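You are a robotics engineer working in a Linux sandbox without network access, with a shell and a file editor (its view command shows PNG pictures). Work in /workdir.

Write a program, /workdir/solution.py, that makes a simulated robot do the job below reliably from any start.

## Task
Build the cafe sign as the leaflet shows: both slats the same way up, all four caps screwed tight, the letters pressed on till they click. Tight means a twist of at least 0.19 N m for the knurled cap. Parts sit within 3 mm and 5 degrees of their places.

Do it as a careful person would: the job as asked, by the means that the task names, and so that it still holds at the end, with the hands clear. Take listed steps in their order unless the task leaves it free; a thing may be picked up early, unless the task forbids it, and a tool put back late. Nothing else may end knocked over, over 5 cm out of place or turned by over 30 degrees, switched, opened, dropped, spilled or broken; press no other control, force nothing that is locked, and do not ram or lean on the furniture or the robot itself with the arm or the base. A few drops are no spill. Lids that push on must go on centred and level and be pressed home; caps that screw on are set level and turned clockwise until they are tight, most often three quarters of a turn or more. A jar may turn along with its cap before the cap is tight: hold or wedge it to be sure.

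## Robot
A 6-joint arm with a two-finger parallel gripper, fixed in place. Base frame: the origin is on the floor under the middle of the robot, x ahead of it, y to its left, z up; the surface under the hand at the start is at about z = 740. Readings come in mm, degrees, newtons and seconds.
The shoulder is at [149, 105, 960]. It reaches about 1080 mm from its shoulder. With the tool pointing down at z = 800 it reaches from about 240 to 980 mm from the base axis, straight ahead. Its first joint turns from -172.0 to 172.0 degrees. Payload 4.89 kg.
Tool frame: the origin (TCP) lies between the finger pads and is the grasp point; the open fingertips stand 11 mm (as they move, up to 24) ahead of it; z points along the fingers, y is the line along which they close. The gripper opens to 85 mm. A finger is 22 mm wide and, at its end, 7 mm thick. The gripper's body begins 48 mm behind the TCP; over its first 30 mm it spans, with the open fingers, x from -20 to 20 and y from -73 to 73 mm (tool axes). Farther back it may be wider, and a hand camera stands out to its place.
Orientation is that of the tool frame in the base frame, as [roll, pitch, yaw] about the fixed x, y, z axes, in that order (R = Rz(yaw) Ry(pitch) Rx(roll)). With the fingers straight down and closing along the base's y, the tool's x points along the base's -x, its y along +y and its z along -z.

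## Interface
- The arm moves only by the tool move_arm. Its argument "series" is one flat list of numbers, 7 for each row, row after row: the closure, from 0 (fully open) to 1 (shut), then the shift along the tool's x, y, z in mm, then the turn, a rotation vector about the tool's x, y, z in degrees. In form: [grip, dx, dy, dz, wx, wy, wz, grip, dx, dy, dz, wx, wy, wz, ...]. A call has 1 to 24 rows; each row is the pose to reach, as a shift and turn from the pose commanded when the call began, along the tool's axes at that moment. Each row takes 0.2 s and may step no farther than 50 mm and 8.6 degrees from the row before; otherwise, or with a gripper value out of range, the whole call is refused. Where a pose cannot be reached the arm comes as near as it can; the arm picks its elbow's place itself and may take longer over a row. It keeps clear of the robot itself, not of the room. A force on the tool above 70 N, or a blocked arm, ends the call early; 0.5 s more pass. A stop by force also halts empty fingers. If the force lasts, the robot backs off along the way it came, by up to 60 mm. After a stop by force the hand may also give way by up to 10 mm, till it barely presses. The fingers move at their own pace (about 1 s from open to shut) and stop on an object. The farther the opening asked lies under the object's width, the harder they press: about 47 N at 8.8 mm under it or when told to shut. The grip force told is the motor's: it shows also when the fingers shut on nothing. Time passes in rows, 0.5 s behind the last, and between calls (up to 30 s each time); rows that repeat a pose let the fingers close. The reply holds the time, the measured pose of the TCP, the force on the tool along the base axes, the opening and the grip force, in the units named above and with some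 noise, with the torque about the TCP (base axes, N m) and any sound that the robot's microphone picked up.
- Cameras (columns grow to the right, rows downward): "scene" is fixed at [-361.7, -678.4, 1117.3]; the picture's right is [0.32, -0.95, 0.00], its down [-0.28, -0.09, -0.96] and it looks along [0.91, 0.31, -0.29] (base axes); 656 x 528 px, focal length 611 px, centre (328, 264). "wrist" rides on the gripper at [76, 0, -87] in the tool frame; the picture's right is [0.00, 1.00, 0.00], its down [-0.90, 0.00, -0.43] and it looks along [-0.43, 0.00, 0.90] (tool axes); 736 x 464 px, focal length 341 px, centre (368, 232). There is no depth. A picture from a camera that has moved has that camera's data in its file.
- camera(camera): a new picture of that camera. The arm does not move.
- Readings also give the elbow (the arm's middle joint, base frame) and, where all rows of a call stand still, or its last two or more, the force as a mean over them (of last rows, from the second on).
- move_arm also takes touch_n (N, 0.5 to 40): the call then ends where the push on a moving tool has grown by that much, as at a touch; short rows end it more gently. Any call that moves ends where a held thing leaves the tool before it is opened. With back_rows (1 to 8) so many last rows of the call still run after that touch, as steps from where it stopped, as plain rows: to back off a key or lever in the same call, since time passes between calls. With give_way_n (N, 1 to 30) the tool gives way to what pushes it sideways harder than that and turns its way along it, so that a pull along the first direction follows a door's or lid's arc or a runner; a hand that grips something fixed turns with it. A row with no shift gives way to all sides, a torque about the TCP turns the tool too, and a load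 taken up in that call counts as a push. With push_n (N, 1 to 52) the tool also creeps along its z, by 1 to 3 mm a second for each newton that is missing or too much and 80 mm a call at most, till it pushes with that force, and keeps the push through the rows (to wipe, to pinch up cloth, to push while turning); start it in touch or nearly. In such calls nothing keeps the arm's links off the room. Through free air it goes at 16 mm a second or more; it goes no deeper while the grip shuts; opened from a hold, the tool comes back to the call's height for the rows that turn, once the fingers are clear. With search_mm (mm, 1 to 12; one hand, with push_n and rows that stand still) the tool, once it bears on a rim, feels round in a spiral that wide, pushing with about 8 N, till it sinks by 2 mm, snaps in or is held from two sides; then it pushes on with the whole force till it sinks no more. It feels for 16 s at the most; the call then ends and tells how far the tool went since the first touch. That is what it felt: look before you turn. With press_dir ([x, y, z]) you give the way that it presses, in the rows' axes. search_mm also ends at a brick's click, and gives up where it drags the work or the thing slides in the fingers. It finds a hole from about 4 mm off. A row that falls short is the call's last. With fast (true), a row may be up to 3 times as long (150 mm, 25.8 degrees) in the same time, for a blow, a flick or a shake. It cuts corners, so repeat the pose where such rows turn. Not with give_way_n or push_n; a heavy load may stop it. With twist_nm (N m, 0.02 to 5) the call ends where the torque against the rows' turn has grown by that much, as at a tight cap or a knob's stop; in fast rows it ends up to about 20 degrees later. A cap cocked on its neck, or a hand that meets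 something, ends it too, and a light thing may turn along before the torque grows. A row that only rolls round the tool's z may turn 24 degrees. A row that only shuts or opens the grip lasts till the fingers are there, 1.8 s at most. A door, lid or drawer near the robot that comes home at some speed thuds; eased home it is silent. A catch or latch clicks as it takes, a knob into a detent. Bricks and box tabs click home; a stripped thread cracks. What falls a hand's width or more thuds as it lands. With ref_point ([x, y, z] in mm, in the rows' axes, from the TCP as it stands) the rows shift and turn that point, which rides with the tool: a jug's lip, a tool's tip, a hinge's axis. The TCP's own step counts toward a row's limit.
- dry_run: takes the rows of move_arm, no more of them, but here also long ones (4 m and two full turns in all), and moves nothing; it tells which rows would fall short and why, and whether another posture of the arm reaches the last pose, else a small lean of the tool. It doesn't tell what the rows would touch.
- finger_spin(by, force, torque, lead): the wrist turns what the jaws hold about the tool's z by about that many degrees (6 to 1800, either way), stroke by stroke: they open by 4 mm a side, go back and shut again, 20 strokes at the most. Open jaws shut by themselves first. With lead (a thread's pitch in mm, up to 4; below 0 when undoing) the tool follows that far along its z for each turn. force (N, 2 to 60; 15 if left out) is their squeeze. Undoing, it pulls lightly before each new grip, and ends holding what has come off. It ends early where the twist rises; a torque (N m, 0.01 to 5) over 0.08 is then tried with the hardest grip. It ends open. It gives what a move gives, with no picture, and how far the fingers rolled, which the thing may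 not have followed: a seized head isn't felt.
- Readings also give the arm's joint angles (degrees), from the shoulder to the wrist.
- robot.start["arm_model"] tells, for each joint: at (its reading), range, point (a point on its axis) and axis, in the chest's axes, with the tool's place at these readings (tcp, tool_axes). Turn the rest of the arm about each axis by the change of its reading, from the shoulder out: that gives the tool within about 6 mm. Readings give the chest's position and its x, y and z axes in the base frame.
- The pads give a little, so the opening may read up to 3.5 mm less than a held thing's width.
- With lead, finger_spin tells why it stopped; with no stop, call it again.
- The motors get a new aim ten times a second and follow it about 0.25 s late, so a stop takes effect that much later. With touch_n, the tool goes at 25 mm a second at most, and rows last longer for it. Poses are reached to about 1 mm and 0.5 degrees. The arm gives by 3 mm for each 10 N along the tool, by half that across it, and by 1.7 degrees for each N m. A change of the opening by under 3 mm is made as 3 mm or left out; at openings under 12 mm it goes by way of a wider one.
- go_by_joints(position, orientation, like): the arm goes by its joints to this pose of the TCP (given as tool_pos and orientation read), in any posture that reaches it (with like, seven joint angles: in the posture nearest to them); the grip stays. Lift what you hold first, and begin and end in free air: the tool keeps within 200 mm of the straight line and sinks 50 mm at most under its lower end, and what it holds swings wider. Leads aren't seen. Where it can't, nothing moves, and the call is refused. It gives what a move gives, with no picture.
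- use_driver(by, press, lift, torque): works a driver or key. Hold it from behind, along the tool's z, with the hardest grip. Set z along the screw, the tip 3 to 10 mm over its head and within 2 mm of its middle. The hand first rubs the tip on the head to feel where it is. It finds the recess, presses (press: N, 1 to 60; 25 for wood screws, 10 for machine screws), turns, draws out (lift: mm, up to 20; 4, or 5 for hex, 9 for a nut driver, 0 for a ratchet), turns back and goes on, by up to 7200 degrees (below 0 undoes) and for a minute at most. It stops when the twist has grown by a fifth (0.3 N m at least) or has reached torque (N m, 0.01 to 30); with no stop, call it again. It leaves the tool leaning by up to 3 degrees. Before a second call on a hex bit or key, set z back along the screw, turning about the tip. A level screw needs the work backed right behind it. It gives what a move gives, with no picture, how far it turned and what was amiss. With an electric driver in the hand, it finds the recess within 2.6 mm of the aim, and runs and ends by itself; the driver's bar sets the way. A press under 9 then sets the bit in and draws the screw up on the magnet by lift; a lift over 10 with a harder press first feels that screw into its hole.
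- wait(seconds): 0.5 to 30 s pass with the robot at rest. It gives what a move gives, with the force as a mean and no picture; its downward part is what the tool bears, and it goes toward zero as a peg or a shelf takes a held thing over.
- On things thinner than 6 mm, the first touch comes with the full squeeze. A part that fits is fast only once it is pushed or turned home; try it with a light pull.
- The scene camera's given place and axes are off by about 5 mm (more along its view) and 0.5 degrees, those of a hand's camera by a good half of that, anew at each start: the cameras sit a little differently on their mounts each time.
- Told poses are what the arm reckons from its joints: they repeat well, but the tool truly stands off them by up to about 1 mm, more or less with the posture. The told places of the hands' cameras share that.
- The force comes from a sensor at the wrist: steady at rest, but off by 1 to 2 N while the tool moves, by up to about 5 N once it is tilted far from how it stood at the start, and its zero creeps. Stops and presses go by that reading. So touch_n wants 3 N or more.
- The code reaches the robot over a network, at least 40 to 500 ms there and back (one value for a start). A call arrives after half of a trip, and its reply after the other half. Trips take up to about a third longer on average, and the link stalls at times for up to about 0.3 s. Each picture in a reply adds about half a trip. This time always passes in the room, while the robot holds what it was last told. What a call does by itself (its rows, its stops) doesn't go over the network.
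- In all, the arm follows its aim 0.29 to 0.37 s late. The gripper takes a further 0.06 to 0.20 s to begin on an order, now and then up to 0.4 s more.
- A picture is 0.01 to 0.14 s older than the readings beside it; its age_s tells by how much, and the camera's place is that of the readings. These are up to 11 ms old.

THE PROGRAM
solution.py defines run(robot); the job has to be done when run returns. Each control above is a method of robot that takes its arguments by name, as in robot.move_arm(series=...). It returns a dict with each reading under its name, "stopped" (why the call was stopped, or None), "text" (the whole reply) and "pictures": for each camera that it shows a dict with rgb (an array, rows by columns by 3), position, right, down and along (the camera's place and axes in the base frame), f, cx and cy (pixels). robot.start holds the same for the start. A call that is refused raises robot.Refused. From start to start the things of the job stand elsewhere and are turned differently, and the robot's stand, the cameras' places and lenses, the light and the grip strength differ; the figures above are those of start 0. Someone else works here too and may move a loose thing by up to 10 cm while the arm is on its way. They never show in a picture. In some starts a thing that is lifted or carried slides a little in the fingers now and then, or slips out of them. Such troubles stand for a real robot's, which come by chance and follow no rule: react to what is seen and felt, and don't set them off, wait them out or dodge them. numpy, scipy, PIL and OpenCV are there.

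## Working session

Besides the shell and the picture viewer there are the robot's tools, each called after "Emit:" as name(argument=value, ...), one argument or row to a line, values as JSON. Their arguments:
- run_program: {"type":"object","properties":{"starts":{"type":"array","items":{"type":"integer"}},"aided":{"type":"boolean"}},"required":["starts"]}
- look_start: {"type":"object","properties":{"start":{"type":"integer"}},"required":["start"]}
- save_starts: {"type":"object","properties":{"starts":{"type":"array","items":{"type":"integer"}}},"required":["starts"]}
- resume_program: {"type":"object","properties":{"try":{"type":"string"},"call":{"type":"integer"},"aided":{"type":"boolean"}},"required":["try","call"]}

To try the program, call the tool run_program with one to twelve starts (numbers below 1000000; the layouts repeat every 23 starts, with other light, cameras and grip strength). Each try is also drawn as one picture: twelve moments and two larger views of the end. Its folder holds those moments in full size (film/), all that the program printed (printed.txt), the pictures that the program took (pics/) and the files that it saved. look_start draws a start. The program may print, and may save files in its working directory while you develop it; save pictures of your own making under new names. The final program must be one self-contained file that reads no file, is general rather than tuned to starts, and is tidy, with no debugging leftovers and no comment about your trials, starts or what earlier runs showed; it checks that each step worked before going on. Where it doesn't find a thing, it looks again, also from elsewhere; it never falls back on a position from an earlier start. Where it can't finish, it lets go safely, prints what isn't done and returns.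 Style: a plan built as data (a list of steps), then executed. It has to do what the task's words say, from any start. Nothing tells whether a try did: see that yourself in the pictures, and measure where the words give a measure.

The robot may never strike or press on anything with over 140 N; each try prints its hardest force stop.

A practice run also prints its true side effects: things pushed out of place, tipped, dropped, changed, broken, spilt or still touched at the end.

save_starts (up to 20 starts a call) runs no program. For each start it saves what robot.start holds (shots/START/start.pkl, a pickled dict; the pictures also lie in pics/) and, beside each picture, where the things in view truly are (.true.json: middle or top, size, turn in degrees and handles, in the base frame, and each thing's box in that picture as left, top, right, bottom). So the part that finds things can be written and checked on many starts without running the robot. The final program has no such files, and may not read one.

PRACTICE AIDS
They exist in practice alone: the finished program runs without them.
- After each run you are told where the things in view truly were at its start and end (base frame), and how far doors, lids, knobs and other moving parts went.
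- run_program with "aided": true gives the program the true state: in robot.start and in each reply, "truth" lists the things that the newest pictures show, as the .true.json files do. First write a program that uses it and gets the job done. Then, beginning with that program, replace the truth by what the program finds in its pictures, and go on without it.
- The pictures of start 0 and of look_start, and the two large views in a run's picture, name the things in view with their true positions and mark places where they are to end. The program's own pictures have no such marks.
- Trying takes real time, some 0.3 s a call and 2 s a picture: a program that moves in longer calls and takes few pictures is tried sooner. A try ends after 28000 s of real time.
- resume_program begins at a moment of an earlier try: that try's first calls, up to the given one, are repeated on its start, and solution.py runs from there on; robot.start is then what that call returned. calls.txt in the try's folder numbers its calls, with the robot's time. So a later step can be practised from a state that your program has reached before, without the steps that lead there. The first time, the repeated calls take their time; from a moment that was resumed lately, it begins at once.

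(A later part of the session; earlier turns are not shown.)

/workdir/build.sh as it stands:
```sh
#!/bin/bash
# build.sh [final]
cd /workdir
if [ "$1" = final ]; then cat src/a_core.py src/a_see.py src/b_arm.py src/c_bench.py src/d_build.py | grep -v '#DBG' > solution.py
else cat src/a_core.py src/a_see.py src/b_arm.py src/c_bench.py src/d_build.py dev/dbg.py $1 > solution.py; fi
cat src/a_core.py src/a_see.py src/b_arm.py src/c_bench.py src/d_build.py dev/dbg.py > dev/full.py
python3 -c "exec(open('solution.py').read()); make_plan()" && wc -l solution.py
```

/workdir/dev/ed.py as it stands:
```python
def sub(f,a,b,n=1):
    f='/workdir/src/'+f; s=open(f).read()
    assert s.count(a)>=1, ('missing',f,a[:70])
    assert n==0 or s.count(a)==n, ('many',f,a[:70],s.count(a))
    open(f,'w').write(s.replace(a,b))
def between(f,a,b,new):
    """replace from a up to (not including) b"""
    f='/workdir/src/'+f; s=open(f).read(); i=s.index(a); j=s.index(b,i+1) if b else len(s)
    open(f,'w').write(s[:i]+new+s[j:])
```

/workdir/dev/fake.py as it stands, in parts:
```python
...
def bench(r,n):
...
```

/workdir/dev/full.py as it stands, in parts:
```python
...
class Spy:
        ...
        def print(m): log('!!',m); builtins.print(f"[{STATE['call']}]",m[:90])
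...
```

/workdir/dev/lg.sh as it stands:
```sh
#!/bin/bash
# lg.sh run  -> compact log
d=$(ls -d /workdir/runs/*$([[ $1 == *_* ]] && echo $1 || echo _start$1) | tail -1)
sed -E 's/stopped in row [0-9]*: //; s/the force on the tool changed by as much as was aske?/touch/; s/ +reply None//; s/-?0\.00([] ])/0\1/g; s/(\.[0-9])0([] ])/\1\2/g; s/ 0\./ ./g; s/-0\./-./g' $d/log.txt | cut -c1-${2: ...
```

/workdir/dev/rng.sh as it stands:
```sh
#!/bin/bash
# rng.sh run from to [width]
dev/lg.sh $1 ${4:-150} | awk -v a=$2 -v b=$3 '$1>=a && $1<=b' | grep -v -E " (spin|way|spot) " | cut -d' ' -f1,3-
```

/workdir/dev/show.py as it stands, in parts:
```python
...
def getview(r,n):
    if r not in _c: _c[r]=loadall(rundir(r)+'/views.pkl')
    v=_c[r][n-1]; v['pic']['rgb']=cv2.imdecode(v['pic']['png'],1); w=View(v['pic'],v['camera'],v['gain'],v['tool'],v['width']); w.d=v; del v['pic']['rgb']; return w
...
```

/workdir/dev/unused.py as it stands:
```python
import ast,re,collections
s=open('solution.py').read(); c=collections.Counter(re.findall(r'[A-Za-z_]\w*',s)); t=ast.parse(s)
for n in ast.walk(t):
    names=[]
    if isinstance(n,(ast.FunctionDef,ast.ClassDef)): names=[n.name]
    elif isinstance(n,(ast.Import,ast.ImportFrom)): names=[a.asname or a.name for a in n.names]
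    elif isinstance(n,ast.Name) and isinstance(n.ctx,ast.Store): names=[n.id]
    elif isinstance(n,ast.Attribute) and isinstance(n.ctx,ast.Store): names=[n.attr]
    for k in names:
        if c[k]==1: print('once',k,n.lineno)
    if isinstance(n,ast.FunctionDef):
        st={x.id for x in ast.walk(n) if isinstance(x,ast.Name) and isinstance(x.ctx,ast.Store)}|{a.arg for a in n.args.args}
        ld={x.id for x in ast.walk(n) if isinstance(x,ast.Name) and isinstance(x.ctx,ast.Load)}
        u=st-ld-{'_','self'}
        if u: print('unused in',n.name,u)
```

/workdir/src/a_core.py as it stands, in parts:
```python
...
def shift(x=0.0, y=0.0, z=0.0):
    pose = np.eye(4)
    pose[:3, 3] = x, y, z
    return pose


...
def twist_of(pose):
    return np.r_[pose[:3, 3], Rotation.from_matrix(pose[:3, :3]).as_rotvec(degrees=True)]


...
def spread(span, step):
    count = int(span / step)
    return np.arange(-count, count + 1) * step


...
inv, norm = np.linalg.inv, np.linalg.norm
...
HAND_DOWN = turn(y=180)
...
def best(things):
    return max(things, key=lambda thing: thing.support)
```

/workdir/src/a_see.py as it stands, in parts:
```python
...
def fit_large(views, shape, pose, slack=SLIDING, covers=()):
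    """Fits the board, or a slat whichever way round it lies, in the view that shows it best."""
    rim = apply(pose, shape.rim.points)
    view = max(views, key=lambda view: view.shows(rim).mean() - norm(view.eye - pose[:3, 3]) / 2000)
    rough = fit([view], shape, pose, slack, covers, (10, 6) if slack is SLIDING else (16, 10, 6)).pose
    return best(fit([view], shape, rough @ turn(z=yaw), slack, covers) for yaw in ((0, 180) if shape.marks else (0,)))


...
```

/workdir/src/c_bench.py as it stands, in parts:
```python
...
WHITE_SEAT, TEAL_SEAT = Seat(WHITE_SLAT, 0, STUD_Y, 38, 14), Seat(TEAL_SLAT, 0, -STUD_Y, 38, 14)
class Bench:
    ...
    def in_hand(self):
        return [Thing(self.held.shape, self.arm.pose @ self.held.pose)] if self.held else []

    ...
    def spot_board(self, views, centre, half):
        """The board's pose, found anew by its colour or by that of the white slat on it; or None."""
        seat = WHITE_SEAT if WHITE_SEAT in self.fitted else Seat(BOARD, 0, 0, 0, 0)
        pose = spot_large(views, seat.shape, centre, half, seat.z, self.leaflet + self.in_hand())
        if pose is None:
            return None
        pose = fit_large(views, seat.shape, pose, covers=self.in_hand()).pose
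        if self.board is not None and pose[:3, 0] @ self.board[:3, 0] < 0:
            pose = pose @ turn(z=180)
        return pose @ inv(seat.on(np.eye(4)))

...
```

Emit:
run_program(
  starts=[132,157,146,161,162,163,165,172],
  aided=true,
)

```text
start 132: the program ran to its end; ended at 3365 s after 1521 calls; force stops 0; side effects: none; picture: runs/031_start132/film.png
truly, at the start (base frame, mm): sign backboard middle [509.0, 526.0, 766.0], turned -41.0 degrees; sign spacer middle [514.0, 161.0, 750.0], turned -70.0 degrees; sign spacer middle [608.0, 123.0, 750.0], turned -119.0 degrees; sign spacer middle [687.0, 346.0, 750.0], turned 20.0 degrees; sign spacer middle [622.0, 289.0, 750.0], turned -19.0 degrees; teal arrow slat middle [315.0, 810.0, 758.0], turned 41.0 degrees; white letter slat middle [402.0, 764.0, 761.0], turned 45.0 degrees; knurled cap middle [793.0, 204.0, 748.0], turned -120.0 degrees; knurled cap middle [726.0, 314.0, 748.0], turned 158.0 degrees; knurled cap middle [548.0, 201.0, 748.0], turned 129.0 degrees; knurled cap middle [914.0, 306.0, 748.0], turned 44.0 degrees; raised f letter middle [720.0, 524.0, 747.0], turned 6.0 degrees; raised e letter middle [804.0, 509.0, 747.0], turned 147.0 degrees; raised c letter middle [604.0, 670.0, 747.0], turned -27.0 degrees; raised a letter middle [903.0, 435.0, 747.0], turned -88.0 degrees
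truly, at the end (base frame, mm): sign backboard middle [507.0, 525.0, 766.0], turned -42.0 degrees; sign spacer middle [634.0, 464.0, 768.0], turned 24.0 degrees; sign spacer middle [581.0, 405.0, 768.0], turned 10.0 degrees; teal arrow slat middle [479.0, 495.0, 780.0], turned -42.0 degrees; white letter slat middle [532.0, 555.0, 783.0], turned -42.0 degrees; knurled cap middle [433.0, 645.0, 791.0], turned -171.0 degrees; knurled cap middle [379.0, 585.0, 791.0], turned -179.0 degrees; knurled cap middle [634.0, 465.0, 791.0], turned 171.0 degrees; knurled cap middle [581.0, 405.0, 791.0], turned -7.0 degrees; raised f letter middle [551.0, 538.0, 790.0], turned -41.0 degrees; raised e letter middle [588.0, 505.0, 790.0], turned -42.0 degrees; raised c letter middle [477.0, 605.0, 790.0], turned -42.0 degrees; raised a letter middle [514.0, 572.0, 790.0], turned -42.0 degrees
[66] Setback: test drop spacer
[215] Setback: the fingers did not get the spacer
[320] Setback: test drop spacer
[359] Setback: the fingers met something beside the spacer
[653] Setback: test drop cap
[791] Setback: test drop cap
[1054] Setback: test drop letter C
[1197] Setback: test drop letter A
[1320] Setback: test drop letter F
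[1452] Setback: test drop letter E
[1521] The sign is built.

start 157: the program ran to its end; ended at 2171 s after 1208 calls; force stops 0; side effects: none; picture: runs/031_start157/film.png
truly, at the start (base frame, mm): sign backboard middle [390.0, 511.0, 766.0], turned -132.0 degrees; sign spacer middle [696.0, 588.0, 750.0], turned 103.0 degrees; sign spacer middle [666.0, 328.0, 750.0], turned -119.0 degrees; sign spacer middle [622.0, 377.0, 750.0], turned -156.0 degrees; sign spacer middle [943.0, 566.0, 750.0], turned -127.0 degrees; teal arrow slat middle [340.0, 824.0, 758.0], turned 46.0 degrees; white letter slat middle [388.0, 747.0, 761.0], turned 42.0 degrees; knurled cap middle [810.0, 131.0, 748.0], turned 177.0 degrees; knurled cap middle [609.0, 247.0, 748.0], turned 30.0 degrees; knurled cap middle [737.0, 338.0, 748.0], turned 137.0 degrees; knurled cap middle [639.0, 424.0, 748.0], turned 30.0 degrees; raised f letter middle [586.0, 334.0, 747.0], turned -118.0 degrees; raised e letter middle [740.0, 420.0, 747.0], turned 154.0 degrees; raised c letter middle [607.0, 700.0, 747.0], turned 11.0 degrees; raised a letter middle [789.0, 527.0, 747.0], turned 6.0 degrees
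truly, at the end (base frame, mm): sign backboard middle [386.0, 501.0, 766.0], turned -132.0 degrees; sign spacer middle [266.0, 428.0, 768.0], turned 120.0 degrees; sign spacer middle [447.0, 628.0, 768.0], turned -154.0 degrees; sign spacer middle [326.0, 374.0, 768.0], turned -113.0 degrees; sign spacer middle [506.0, 574.0, 768.0], turned -65.0 degrees; teal arrow slat middle [415.0, 474.0, 780.0], turned 48.0 degrees; white letter slat middle [357.0, 528.0, 783.0], turned 48.0 degrees; knurled cap middle [506.0, 575.0, 791.0], turned -102.0 degrees; knurled cap middle [326.0, 374.0, 791.0], turned 50.0 degrees; knurled cap middle [447.0, 629.0, 791.0], turned 53.0 degrees; knurled cap middle [266.0, 428.0, 791.0], turned -43.0 degrees; raised f letter middle [374.0, 547.0, 790.0], turned 48.0 degrees; raised e letter middle [407.0, 584.0, 790.0], turned 48.0 degrees; raised c letter middle [307.0, 472.0, 790.0], turned 48.0 degrees; raised a letter middle [340.0, 510.0, 790.0], turned 48.0 degrees
[88] Setback: test drop spacer
[164] Setback: the fingers did not get the spacer
[659] Setback: the board is not where it was
[827] Setback: test drop letter C
[933] Setback: test drop letter A
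[1099] Setback: test drop letter E
[1208] The sign is built.

start 146: the program ran to its end; ended at 2327 s after 1196 calls; force stops 0; side effects: none; picture: runs/031_start146/film.png
truly, at the start (base frame, mm): sign backboard middle [549.0, 552.0, 766.0], turned -46.0 degrees; sign spacer middle [890.0, 408.0, 750.0], turned -101.0 degrees; sign spacer middle [736.0, 232.0, 750.0], turned -76.0 degrees; sign spacer middle [936.0, 254.0, 750.0], turned -167.0 degrees; sign spacer middle [524.0, 306.0, 750.0], turned 42.0 degrees; teal arrow slat middle [318.0, 813.0, 758.0], turned 45.0 degrees; white letter slat middle [390.0, 780.0, 761.0], turned 48.0 degrees; knurled cap middle [762.0, 428.0, 748.0], turned 137.0 degrees; knurled cap middle [666.0, 231.0, 748.0], turned -112.0 degrees; knurled cap middle [822.0, 274.0, 748.0], turned 21.0 degrees; knurled cap middle [758.0, 192.0, 748.0], turned 122.0 degrees; raised f letter middle [811.0, 387.0, 747.0], turned -170.0 degrees; raised e letter middle [475.0, 405.0, 747.0], turned -122.0 degrees; raised c letter middle [654.0, 626.0, 747.0], turned 134.0 degrees; raised a letter middle [474.0, 276.0, 747.0], turned -18.0 degrees
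truly, at the end (base frame, mm): sign backboard middle [543.0, 543.0, 766.0], turned -46.0 degrees; sign spacer middle [421.0, 614.0, 768.0], turned -77.0 degrees; sign spacer middle [665.0, 473.0, 768.0], turned 15.0 degrees; sign spacer middle [607.0, 418.0, 768.0], turned -131.0 degrees; sign spacer middle [479.0, 668.0, 768.0], turned -18.0 degrees; teal arrow slat middle [514.0, 516.0, 780.0], turned -46.0 degrees; white letter slat middle [572.0, 571.0, 783.0], turned -47.0 degrees; knurled cap middle [421.0, 613.0, 791.0], turned 149.0 degrees; knurled cap middle [666.0, 473.0, 791.0], turned -43.0 degrees; knurled cap middle [479.0, 668.0, 791.0], turned -59.0 degrees; knurled cap middle [608.0, 418.0, 791.0], turned -86.0 degrees; raised f letter middle [589.0, 553.0, 790.0], turned -47.0 degrees; raised e letter middle [623.0, 516.0, 791.0], turned -46.0 degrees; raised c letter middle [520.0, 625.0, 790.0], turned -46.0 degrees; raised a letter middle [554.0, 589.0, 790.0], turned -46.0 degrees
[64] Setback: test drop spacer
[190] Setback: test drop spacer
[648] Setback: test drop cap
[796] Setback: test drop letter C
[866] Setback: test drop letter A
[1035] Setback: test drop letter F
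[1071] Setback: test drop letter E
[1196] The sign is built.

start 161: the program ran to its end; ended at 1904 s after 917 calls; force stops 0; side effects: none; picture: runs/031_start161/film.png
truly, at the start (base frame, mm): sign backboard middle [591.0, -164.0, 766.0], turned 141.0 degrees; sign spacer middle [321.0, -617.0, 750.0], turned 9.0 degrees; sign spacer middle [472.0, -696.0, 750.0], turned -65.0 degrees; sign spacer middle [672.0, -602.0, 750.0], turned -158.0 degrees; sign spacer middle [414.0, -613.0, 750.0], turned 94.0 degrees; teal arrow slat middle [973.0, -119.0, 758.0], turned -42.0 degrees; white letter slat middle [868.0, -153.0, 761.0], turned -47.0 degrees; knurled cap middle [222.0, -598.0, 748.0], turned -147.0 degrees; knurled cap middle [388.0, -521.0, 748.0], turned -158.0 degrees; knurled cap middle [525.0, -740.0, 748.0], turned -148.0 degrees; knurled cap middle [439.0, -564.0, 748.0], turned -50.0 degrees; raised f letter middle [280.0, -715.0, 747.0], turned 169.0 degrees; raised e letter middle [547.0, -339.0, 747.0], turned 43.0 degrees; raised c letter middle [814.0, -331.0, 747.0], turned 170.0 degrees; raised a letter middle [497.0, -425.0, 747.0], turned -21.0 degrees
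truly, at the end (base frame, mm): sign backboard middle [590.0, -165.0, 766.0], turned 141.0 degrees; sign spacer middle [669.0, -283.0, 768.0], turned 94.0 degrees; sign spacer middle [460.0, -111.0, 768.0], turned -177.0 degrees; sign spacer middle [720.0, -221.0, 768.0], turned 72.0 degrees; teal arrow slat middle [565.0, -197.0, 780.0], turned -40.0 degrees; white letter slat middle [616.0, -135.0, 783.0], turned -39.0 degrees; knurled cap middle [461.0, -111.0, 791.0], turned -100.0 degrees; knurled cap middle [720.0, -220.0, 791.0], turned 97.0 degrees; knurled cap middle [669.0, -282.0, 791.0], turned -84.0 degrees; knurled cap middle [512.0, -49.0, 791.0], turned -91.0 degrees; raised f letter middle [635.0, -151.0, 790.0], turned -40.0 degrees; raised e letter middle [674.0, -183.0, 790.0], turned -39.0 degrees; raised c letter middle [558.0, -88.0, 790.0], turned -40.0 degrees; raised a letter middle [597.0, -119.0, 790.0], turned -40.0 degrees
[110] Setback: the fingers did not get the spacer
[523] Setback: test drop letter C
[632] Setback: test drop letter A
[783] Setback: test drop letter F
[819] Setback: test drop letter E
[917] The sign is built.

start 162: the program ran to its end; ended at 2323 s after 1109 calls; force stops 0; side effects: none; picture: runs/031_start162/film.png
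truly, at the start (base frame, mm): sign backboard middle [309.0, 597.0, 766.0], turned -128.0 degrees; sign spacer middle [791.0, 340.0, 750.0], turned 160.0 degrees; sign spacer middle [553.0, 343.0, 750.0], turned 95.0 degrees; sign spacer middle [697.0, 267.0, 750.0], turned -15.0 degrees; sign spacer middle [611.0, 549.0, 750.0], turned -72.0 degrees; teal arrow slat middle [158.0, 870.0, 758.0], turned 43.0 degrees; white letter slat middle [237.0, 814.0, 761.0], turned 42.0 degrees; knurled cap middle [464.0, 434.0, 748.0], turned 79.0 degrees; knurled cap middle [409.0, 304.0, 748.0], turned 129.0 degrees; knurled cap middle [455.0, 373.0, 748.0], turned -28.0 degrees; knurled cap middle [551.0, 414.0, 748.0], turned -49.0 degrees; raised f letter middle [771.0, 579.0, 747.0], turned -120.0 degrees; raised e letter middle [732.0, 385.0, 747.0], turned -58.0 degrees; raised c letter middle [794.0, 410.0, 747.0], turned -45.0 degrees; raised a letter middle [639.0, 463.0, 747.0], turned 147.0 degrees
truly, at the end (base frame, mm): sign backboard middle [307.0, 595.0, 766.0], turned -128.0 degrees; sign spacer middle [422.0, 675.0, 768.0], turned 31.0 degrees; sign spacer middle [254.0, 464.0, 768.0], turned -90.0 degrees; sign spacer middle [191.0, 514.0, 768.0], turned 28.0 degrees; sign spacer middle [360.0, 725.0, 768.0], turned -103.0 degrees; teal arrow slat middle [337.0, 570.0, 780.0], turned 52.0 degrees; white letter slat middle [275.0, 620.0, 783.0], turned 51.0 degrees; knurled cap middle [422.0, 675.0, 791.0], turned 150.0 degrees; knurled cap middle [191.0, 514.0, 791.0], turned 92.0 degrees; knurled cap middle [254.0, 464.0, 791.0], turned -18.0 degrees; knurled cap middle [359.0, 725.0, 791.0], turned -115.0 degrees; raised f letter middle [291.0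, 639.0, 790.0], turned 51.0 degrees; raised e letter middle [322.0, 679.0, 790.0], turned 51.0 degrees; raised c letter middle [228.0, 561.0, 790.0], turned 51.0 degrees; raised a letter middle [260.0, 600.0, 790.0], turned 51.0 degrees
[112] Setback: test drop spacer
[224] Setback: test drop spacer
[518] Setback: test drop cap
[589] Setback: test drop cap
[631] Setback: the fingers did not get the cap
[729] Setback: the arm was stopped on its way (stopped in row 15: the held thing left the tool; 
[856] Setback: test drop letter A
[941] Setback: test drop letter F
[1046] Setback: test drop letter E
[1109] The sign is built.

start 163: the program ran to its end; ended at 2810 s after 1260 calls; force stops 0; side effects: none; picture: runs/031_start163/film.png
truly, at the start (base frame, mm): sign backboard middle [588.0, 699.0, 766.0], turned 124.0 degrees; sign spacer middle [674.0, 482.0, 750.0], turned -150.0 degrees; sign spacer middle [806.0, 553.0, 750.0], turned 126.0 degrees; sign spacer middle [908.0, 351.0, 750.0], turned -173.0 degrees; sign spacer middle [643.0, 245.0, 750.0], turned -22.0 degrees; teal arrow slat middle [294.0, 866.0, 758.0], turned 44.0 degrees; white letter slat middle [352.0, 807.0, 761.0], turned 48.0 degrees; knurled cap middle [915.0, 249.0, 748.0], turned -55.0 degrees; knurled cap middle [796.0, 494.0, 748.0], turned -37.0 degrees; knurled cap middle [797.0, 288.0, 748.0], turned 15.0 degrees; knurled cap middle [802.0, 435.0, 748.0], turned 118.0 degrees; raised f letter middle [915.0, 537.0, 747.0], turned 66.0 degrees; raised e letter middle [471.0, 483.0, 747.0], turned 100.0 degrees; raised c letter middle [609.0, 412.0, 747.0], turned -161.0 degrees; raised a letter middle [817.0, 356.0, 747.0], turned -42.0 degrees
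truly, at the end (base frame, mm): sign backboard middle [558.0, 664.0, 766.0], turned 135.0 degrees; sign spacer middle [681.0, 596.0, 768.0], turned -68.0 degrees; sign spacer middle [625.0, 540.0, 768.0], turned -113.0 degrees; teal arrow slat middle [530.0, 635.0, 780.0], turned -45.0 degrees; white letter slat middle [586.0, 692.0, 783.0], turned -45.0 degrees; knurled cap middle [434.0, 732.0, 791.0], turned -55.0 degrees; knurled cap middle [624.0, 540.0, 791.0], turned 49.0 degrees; knurled cap middle [491.0, 788.0, 791.0], turned -59.0 degrees; knurled cap middle [681.0, 596.0, 791.0], turned 113.0 degrees; raised f letter middle [603.0, 674.0, 790.0], turned -45.0 degrees; raised e letter middle [638.0, 639.0, 790.0], turned -45.0 degrees; raised c letter middle [533.0, 745.0, 790.0], turned -45.0 degrees; raised a letter middle [568.0, 710.0, 790.0], turned -45.0 degrees
[269] Setback: test drop spacer
[394] Setback: the arm was stopped on its way (stopped in row 5: the held thing left the tool; t
[442] Setback: test drop cap
[563] Setback: test drop cap
[690] Setback: test drop cap
[949] Setback: test drop letter A
[991] Setback: test drop letter F
[1152] Setback: test drop letter E
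[1260] The sign is built.

start 165: the program ran to its end; ended at 2254 s after 1252 calls; force stops 0; side effects: none; picture: runs/031_start165/film.png
truly, at the start (base frame, mm): sign backboard middle [516.0, 677.0, 766.0], turned -55.0 degrees; sign spacer middle [451.0, 411.0, 750.0], turned -156.0 degrees; sign spacer middle [824.0, 301.0, 750.0], turned -95.0 degrees; sign spacer middle [856.0, 338.0, 750.0], turned -138.0 degrees; sign spacer middle [356.0, 558.0, 750.0], turned 141.0 degrees; teal arrow slat middle [245.0, 891.0, 758.0], turned 46.0 degrees; white letter slat middle [325.0, 846.0, 761.0], turned 41.0 degrees; knurled cap middle [656.0, 428.0, 748.0], turned -68.0 degrees; knurled cap middle [715.0, 268.0, 748.0], turned 99.0 degrees; knurled cap middle [732.0, 349.0, 748.0], turned 123.0 degrees; knurled cap middle [882.0, 505.0, 748.0], turned 177.0 degrees; raised f letter middle [471.0, 255.0, 747.0], turned 126.0 degrees; raised e letter middle [375.0, 381.0, 747.0], turned -21.0 degrees; raised c letter middle [804.0, 390.0, 747.0], turned -121.0 degrees; raised a letter middle [741.0, 478.0, 747.0], turned -128.0 degrees
truly, at the end (base frame, mm): sign backboard middle [514.0, 666.0, 766.0], turned -56.0 degrees; sign spacer middle [473.0, 800.0, 768.0], turned -118.0 degrees; sign spacer middle [406.0, 756.0, 768.0], turned -116.0 degrees; teal arrow slat middle [481.0, 643.0, 780.0], turned -56.0 degrees; white letter slat middle [548.0, 688.0, 783.0], turned -56.0 degrees; knurled cap middle [622.0, 575.0, 791.0], turned -42.0 degrees; knurled cap middle [473.0, 800.0, 791.0], turned 20.0 degrees; knurled cap middle [406.0, 756.0, 791.0], turned 128.0 degrees; knurled cap middle [556.0, 531.0, 791.0],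 turned -48.0 degrees; raised f letter middle [562.0, 667.0, 790.0], turned -57.0 degrees; raised e letter middle [589.0, 625.0, 790.0], turned -57.0 degrees; raised c letter middle [507.0, 750.0, 790.0], turned -56.0 degrees; raised a letter middle [534.0, 709.0, 790.0], turned -56.0 degrees
[78] Setback: test drop spacer
[330] Setback: test drop cap
[396] Setback: test drop cap
[620] Setback: test drop cap
[801] Setback: test drop letter C
[905] Setback: test drop letter A
[1053] Setback: test drop letter F
[1110] Setback: the fingers did not get the letter F
[1134] Setback: the fingers did not get the letter F
[1228] Setback: test drop letter E
[1252] The sign is built.

start 172: the program ran to its end; ended at 1519 s after 867 calls; force stops 0; side effects: none; picture: runs/031_start172/film.png
truly, at the start (base frame, mm): sign backboard middle [672.0, 671.0, 766.0], turned -37.0 degrees; sign spacer middle [952.0, 300.0, 750.0], turned -48.0 degrees; sign spacer middle [815.0, 274.0, 750.0], turned 0.0 degrees; sign spacer middle [474.0, 528.0, 750.0], turned 25.0 degrees; sign spacer middle [691.0, 327.0, 750.0], turned -137.0 degrees; teal arrow slat middle [380.0, 884.0, 758.0], turned 45.0 degrees; white letter slat middle [419.0, 812.0, 761.0], turned 47.0 degrees; knurled cap middle [521.0, 614.0, 748.0], turned -114.0 degrees; knurled cap middle [763.0, 379.0, 748.0], turned -1.0 degrees; knurled cap middle [874.0, 397.0, 748.0], turned -123.0 degrees; knurled cap middle [853.0, 503.0, 748.0], turned 105.0 degrees; raised f letter middle [679.0, 257.0, 747.0], turned -27.0 degrees; raised e letter middle [763.0, 212.0, 747.0], turned -122.0 degrees; raised c letter middle [618.0, 411.0, 747.0], turned -99.0 degrees; raised a letter middle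 [897.0, 169.0, 747.0], turned 71.0 degrees
truly, at the end (base frame, mm): sign backboard middle [618.0, 638.0, 766.0], turned -40.0 degrees; sign spacer middle [695.0, 520.0, 768.0], turned -11.0 degrees; sign spacer middle [746.0, 580.0, 768.0], turned 92.0 degrees; teal arrow slat middle [591.0, 608.0, 780.0], turned -41.0 degrees; white letter slat middle [644.0, 668.0, 783.0], turned -40.0 degrees; knurled cap middle [489.0, 695.0, 791.0], turned -126.0 degrees; knurled cap middle [541.0, 756.0, 791.0], turned -23.0 degrees; knurled cap middle [746.0, 581.0, 791.0], turned -99.0 degrees; knurled cap middle [694.0, 520.0, 791.0], turned 119.0 degrees; raised f letter middle [663.0, 652.0, 790.0], turned -40.0 degrees; raised e letter middle [701.0, 620.0, 790.0], turned -41.0 degrees; raised c letter middle [587.0, 717.0, 791.0], turned -40.0 degrees; raised a letter middle [625.0, 685.0, 791.0], turned -40.0 degrees
[584] Setback: test drop letter C
[692] Setback: test drop letter A
[767] Setback: test drop letter F
[839] Setback: test drop letter E
[867] The sign is built.
```

```bash
cd /workdir; dev/rng.sh 031_start157 632 680 150 | cut -c1-150 | head -40; echo; dev/rng.sh 031_start161 100 118 200; echo; grep -h " weight " runs/031*/log.txt | awk '{n=($5=="letter")?"letter":$5; w=($5=="letter"||$5=="white"||$5=="teal")?$7:$6; if(!(n in mx)||w>mx[n])mx[n]=w; if(!(n in mn)||w<mn[n])mn[n]=w; c[n]++} END{for(k in c)print k,c[k],mn[k],mx[k]}'
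```

```text
633 p152  held [-.04 .03 .35 0 0 0] .98 [-.01 .03 .84 .1 -1.23 0] 1.00
633 p152  board [-.11 .47 .17] 1.00
638 p152  lined [0.07 .29 12.65 .2 .04 -.13] [453.8 10.46]
639 p152 touch [330.8 381.7 819.6] [0 -.2 .6] [0.01 .01 0] 24.50
641 p153  held [-.04 .01 .15 0 0 0] 1.0 [0 -.01 .45 .07 -.92 0] 1.00
641 p153  board [-.07 .1 0] .98
641 p153  gap 9.0 [-.05 .43] True [0.1 -.4 .7] [0.04 .03 -.01]
644 p154  held [-.06 -.01 .03 0 0 0] 1.0 [0.01 -.01 .89 .47 -2.03 0] 1.00
644 p154  board [-1.04 -.66 -.38] .15
644 p154  gap 3.93 [-6.63 .77] False [-1.2 2.3 7.1] [-.04 .04 -.01]
647 p155  held [0.02 .01 .34 0 0 0] 1.0 [-.02 .01 -.05 -.28 1.57 0] 1.00
647 p155  board [0 -2.02 -.31] .08
650 p156  board [1.49 -2.78 -.3] .17
656 p158  board [0.08 -.05 .06] .15
659 p159 !! Setback: the board is not where it was
662 p159 touch [527.5 419.6 768.9] [0.4 -.5 1.1] [0.09 .03 .01] 23.90
662 p159  set down [0.1 -1.03 1.37 -.05 -.31 .1] [527.19 420.63 0] .41
664 p159 STEP set a cap on the lower left stud
667 p160  board [-.03 .8 -.05] .99
679 p164  examine cap [527.19 420.63 8.0] [[528.09 419.4 7.9] [0.01 -.03 1.0] .92]

101 p26  board [0.04 1.36 .01] .98
101 p26  check spacer [0.19 -.37 0 0 0 0] .76
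101 p26 STEP put a spacer on the lower left stud
104 p27  approach spacer [668.93 -602.15 0] 0 [[spacer [2.9 .12 0] 1.0]]
110 p28  gripped 0 6.5 .1 [0 0 0] 0 [66.74 3.64]
110 p28 !! Setback: the fingers did not get the spacer
113 p28 STEP put a spacer on the lower left stud
116 p29  board [0.28 -.01 .02] 1.00

spacer 55 -0.40 1.90
cap 56 -0.30 2.10
white 8 1.10 1.90
letter 85 -0.30 1.70
teal 9 0.90 2.10
```

```bash
cd /workdir && export OMP_NUM_THREADS=1 OPENBLAS_NUM_THREADS=1; dev/lg.sh 031_start157 | awk '$1>=650 && $1<=667' | grep spot; cat > dev/t31.py <<'E'
exec(open('dev/fake.py').read())
for n in range(153,162):
    d=getview('031_start157',n).d; print(n,twist_of(d['board']),[(x['centre'],x['yaw']) for x in d['truth'] if 'board' in x['name']], twist_of(inv(d['board'])@d['tool']@HAND_DOWN).round())
E
python3 dev/t31.py; python3 dev/show.py 2 1 031_start157:158 031_start157:160 >/dev/null; python3 -c "
import cv2; im=cv2.imread('/workdir/dev/a.jpg'); cv2.imwrite('/workdir/dev/a.jpg',cv2.resize(im,None,fx=1400/im.shape[1],fy=1400/im.shape[1],interpolation=cv2.INTER_AREA))"
```

```text
653 1163s p157 spot white slat 1.22
659 1172s p159 spot white slat 1.26
153 [391.11 509.23   0.     0.     0.    48.43] [([391.0, 509.0, 766.0], -132.0)] [-135.  -40.   78.    0.   -0.   -0.]
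154 [390.99 509.24   0.     0.     0.    48.44] [([387.0, 504.0, 766.0], -132.0)] [-142.  -39.   73.   -0.   -1.    1.]
155 [390.99 509.24   0.     0.     0.    48.44] [([386.0, 502.0, 766.0], -132.0)] [-135.  -42.   91.    0.    0.    0.]
156 [390.99 509.24   0.     0.     0.    48.44] [([386.0, 502.0, 766.0], -132.0)] [ -1.   0. 160.   0.  -0.  90.]
157 [390.99 509.24   0.     0.     0.    48.44] [([386.0, 502.0, 766.0], -132.0)] [  0.   1. 306.  -0.  -0.   9.]
158 [413.92 530.73   0.     0.     0.    48.06] [([386.0, 502.0, 766.0], -132.0)] [ -0.  -0. 160.   0.   0.  90.]
159 [413.92 530.73   0.     0.     0.    48.06] [([386.0, 502.0, 766.0], -132.0)] [  1.   0. 305.   0.  -0.   8.]
160 [387.19 500.63   0.     0.     0.    48.09] [([386.0, 502.0, 766.0], -132.0)] [  1.   0. 160.  -0.  -0. -90.]
161 [386.58 501.14   0.     0.     0.    48.04] [([386.0, 502.0, 766.0], -132.0)] [  69. -129.  103.    0.    0. -141.]
```

View /workdir/dev/a.jpg

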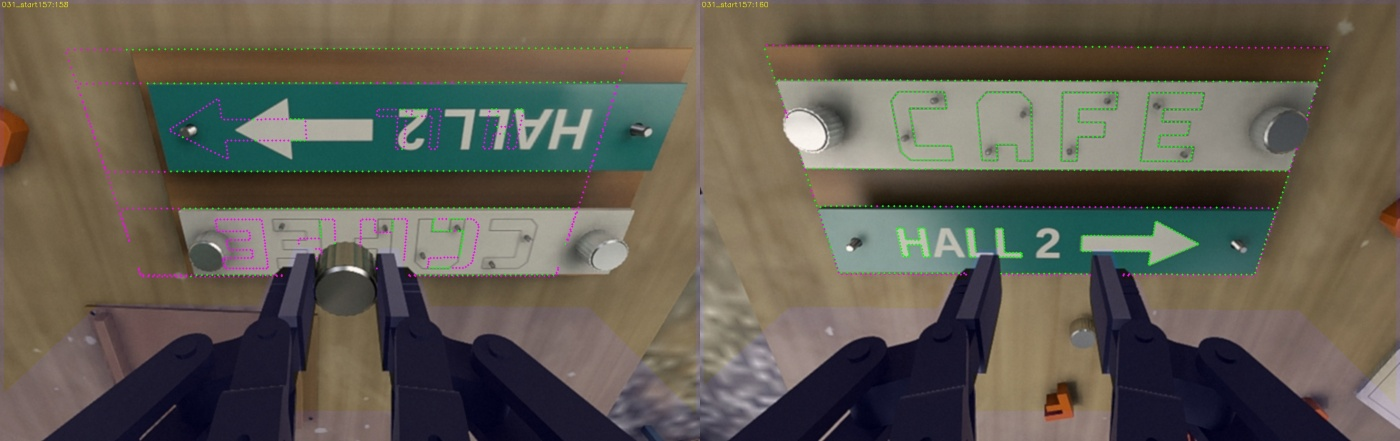

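```bash
cd /workdir && cp -r src src_031 && export OMP_NUM_THREADS=1 OPENBLAS_NUM_THREADS=1 && cat > dev/t32.py <<'E'
exec(open('dev/fake.py').read())
log=lambda *a:0
errs=[]
for r in ('031_start157','031_start132','031_start162','031_start165','031_start161','031_start163'):
    n=0
    while True:
        n+=1
        try: v=getview(r,n)
        except IndexError: break
        d=v.d
        if d['tool'][2,3]<290 or d['board'] is None or n<20: continue
        t=[x['centre'] for x in d['truth'] or [] if 'board' in x['name']]
        if not t or norm(d['tool'][:2,3]-t[0][:2])>130: continue
        b=bench(r,n)
        if WHITE_SEAT not in b.fitted: continue
        p=b.spot_board([v],b.board[:3,3],400)
        errs.append(-1 if p is None else round(float(norm(p[:2,3]-t[0][:2]))))
print(errs)
E
python3 dev/t32.py; cat > /tmp/e.py <<'E'
exec(open('/workdir/dev/ed.py').read())
sub('c_bench.py','''        pose = fit_large(views, seat.shape, pose, covers=self.in_hand()).pose
''','''        slides = spread(45, 15) if seat is WHITE_SEAT else [0]
        pose = best(fit_large(views, seat.shape, pose @ shift(x), covers=self.in_hand()) for x in slides).pose
''')
E
python3 /tmp/e.py && ./build.sh && python3 dev/t32.py
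```

```text
[6, 2, 1, 1, 1, 1, 2, 2, 1, 1, 10]
1888 solution.py
[2, 2, 1, 1, 1, 1, 2, 2, 1, 1, 1]
```

```bash
cd /workdir && ./build.sh final && python3 dev/unused.py; grep -n -E "log\(|draw\(|keep\(|Spy|truth|open\(|pickle|DBG|print\(" solution.py; grep -n "#" solution.py | grep -v "^[0-9]*:# ----"; awk 'length>120' solution.py | wc -l; md5sum solution.py; cp solution.py final_a.py; sed -n '/^# -* the plan/,$p' solution.py
```

```text
1812 solution.py
unused in edges {'up'}
unused in support {'normals'}
493:    red, green, blue = np.moveaxis(np.log(rgb / TABLE_COLOUR + 0.1).astype(np.float32), -1, 0)
661:                inside, outside = np.log(rgb[..., 0] + 10)
1752:    def withdraw(self):
1795:        print(f"Setback: {trouble}")
1812:    print("Not done: " + "; ".join(step.goal for step in plan) if plan else "The sign is built.")
0
d600d075fceb7a9521c7ccdc050a34a9  solution.py
# ---------------------------------------------------------------- the plan

@dataclass
class Step:
    goal: str
    action: Callable
    arguments: tuple = ()


def make_plan():
    corners = {f"{row} {side}": (x, y) for row, y in (("upper", STUD_Y), ("lower", -STUD_Y))
               for side, x in (("left", -STUD_X), ("right", STUD_X))}
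    plan = [Step("find the board and the parts", Builder.survey),
            Step("calibrate the wrist camera", Builder.calibrate_camera),
            Step("gauge the height of the table", Builder.gauge_table),
            Step("choose the top of the sign", Builder.face_board),
            Step("have all studs within reach", Builder.draw_board_near)]
    for corner, (x, y) in corners.items():
        plan.append(Step(f"put a spacer on the {corner} stud", Builder.mount, (Seat(SPACER, x, y, 18, 34),)))
    plan += [Step("lay the white slat on the upper studs", Builder.mount, (WHITE_SEAT,)),
             Step("lay the teal slat on the lower studs", Builder.mount, (TEAL_SEAT,))]
    for corner, (x, y) in corners.items():
        seat = Seat(CAP, x, y, 43, 9, 3.4)
        plan += [Step(f"set a cap on the {corner} stud", Builder.mount, (seat,)),
                 Step(f"screw the {corner} cap tight", Builder.tighten, (seat,))]
    for name, x in LETTER_X.items():
        seat = Seat(LETTERS[name], x, STUD_Y, 43, 6, 1.2)
        plan += [Step(f"set the letter {name} on its pins", Builder.mount, (seat,)),
                 Step(f"press the letter {name} till it clicks", Builder.press_home, (seat,))]
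    return plan + [Step("check the finished sign", Builder.inspect)]


def attempt(builder, action, *arguments):
    """Runs an action and tells whether it worked. A fit to too few sightings ends in a ValueError or a QhullError."""
    try:
        action(builder, *arguments)
        return True
    except (Setback, builder.robot.Refused, ValueError, QhullError) as trouble:
        print(f"Setback: {trouble}")
        return False


def carry_out(builder, step, tries=8):
    for _ in range(tries):
        if attempt(builder, step.action, *step.arguments):
            return True
        any(attempt(builder, Builder.recover, on_the_spot) for on_the_spot in (False, True, True))
    return False


def run(robot):
    builder, plan = Builder(robot), make_plan()
    while plan and carry_out(builder, plan[0]):
        plan.pop(0)
    attempt(builder, Builder.withdraw)
    print("Not done: " + "; ".join(step.goal for step in plan) if plan else "The sign is built.")
```

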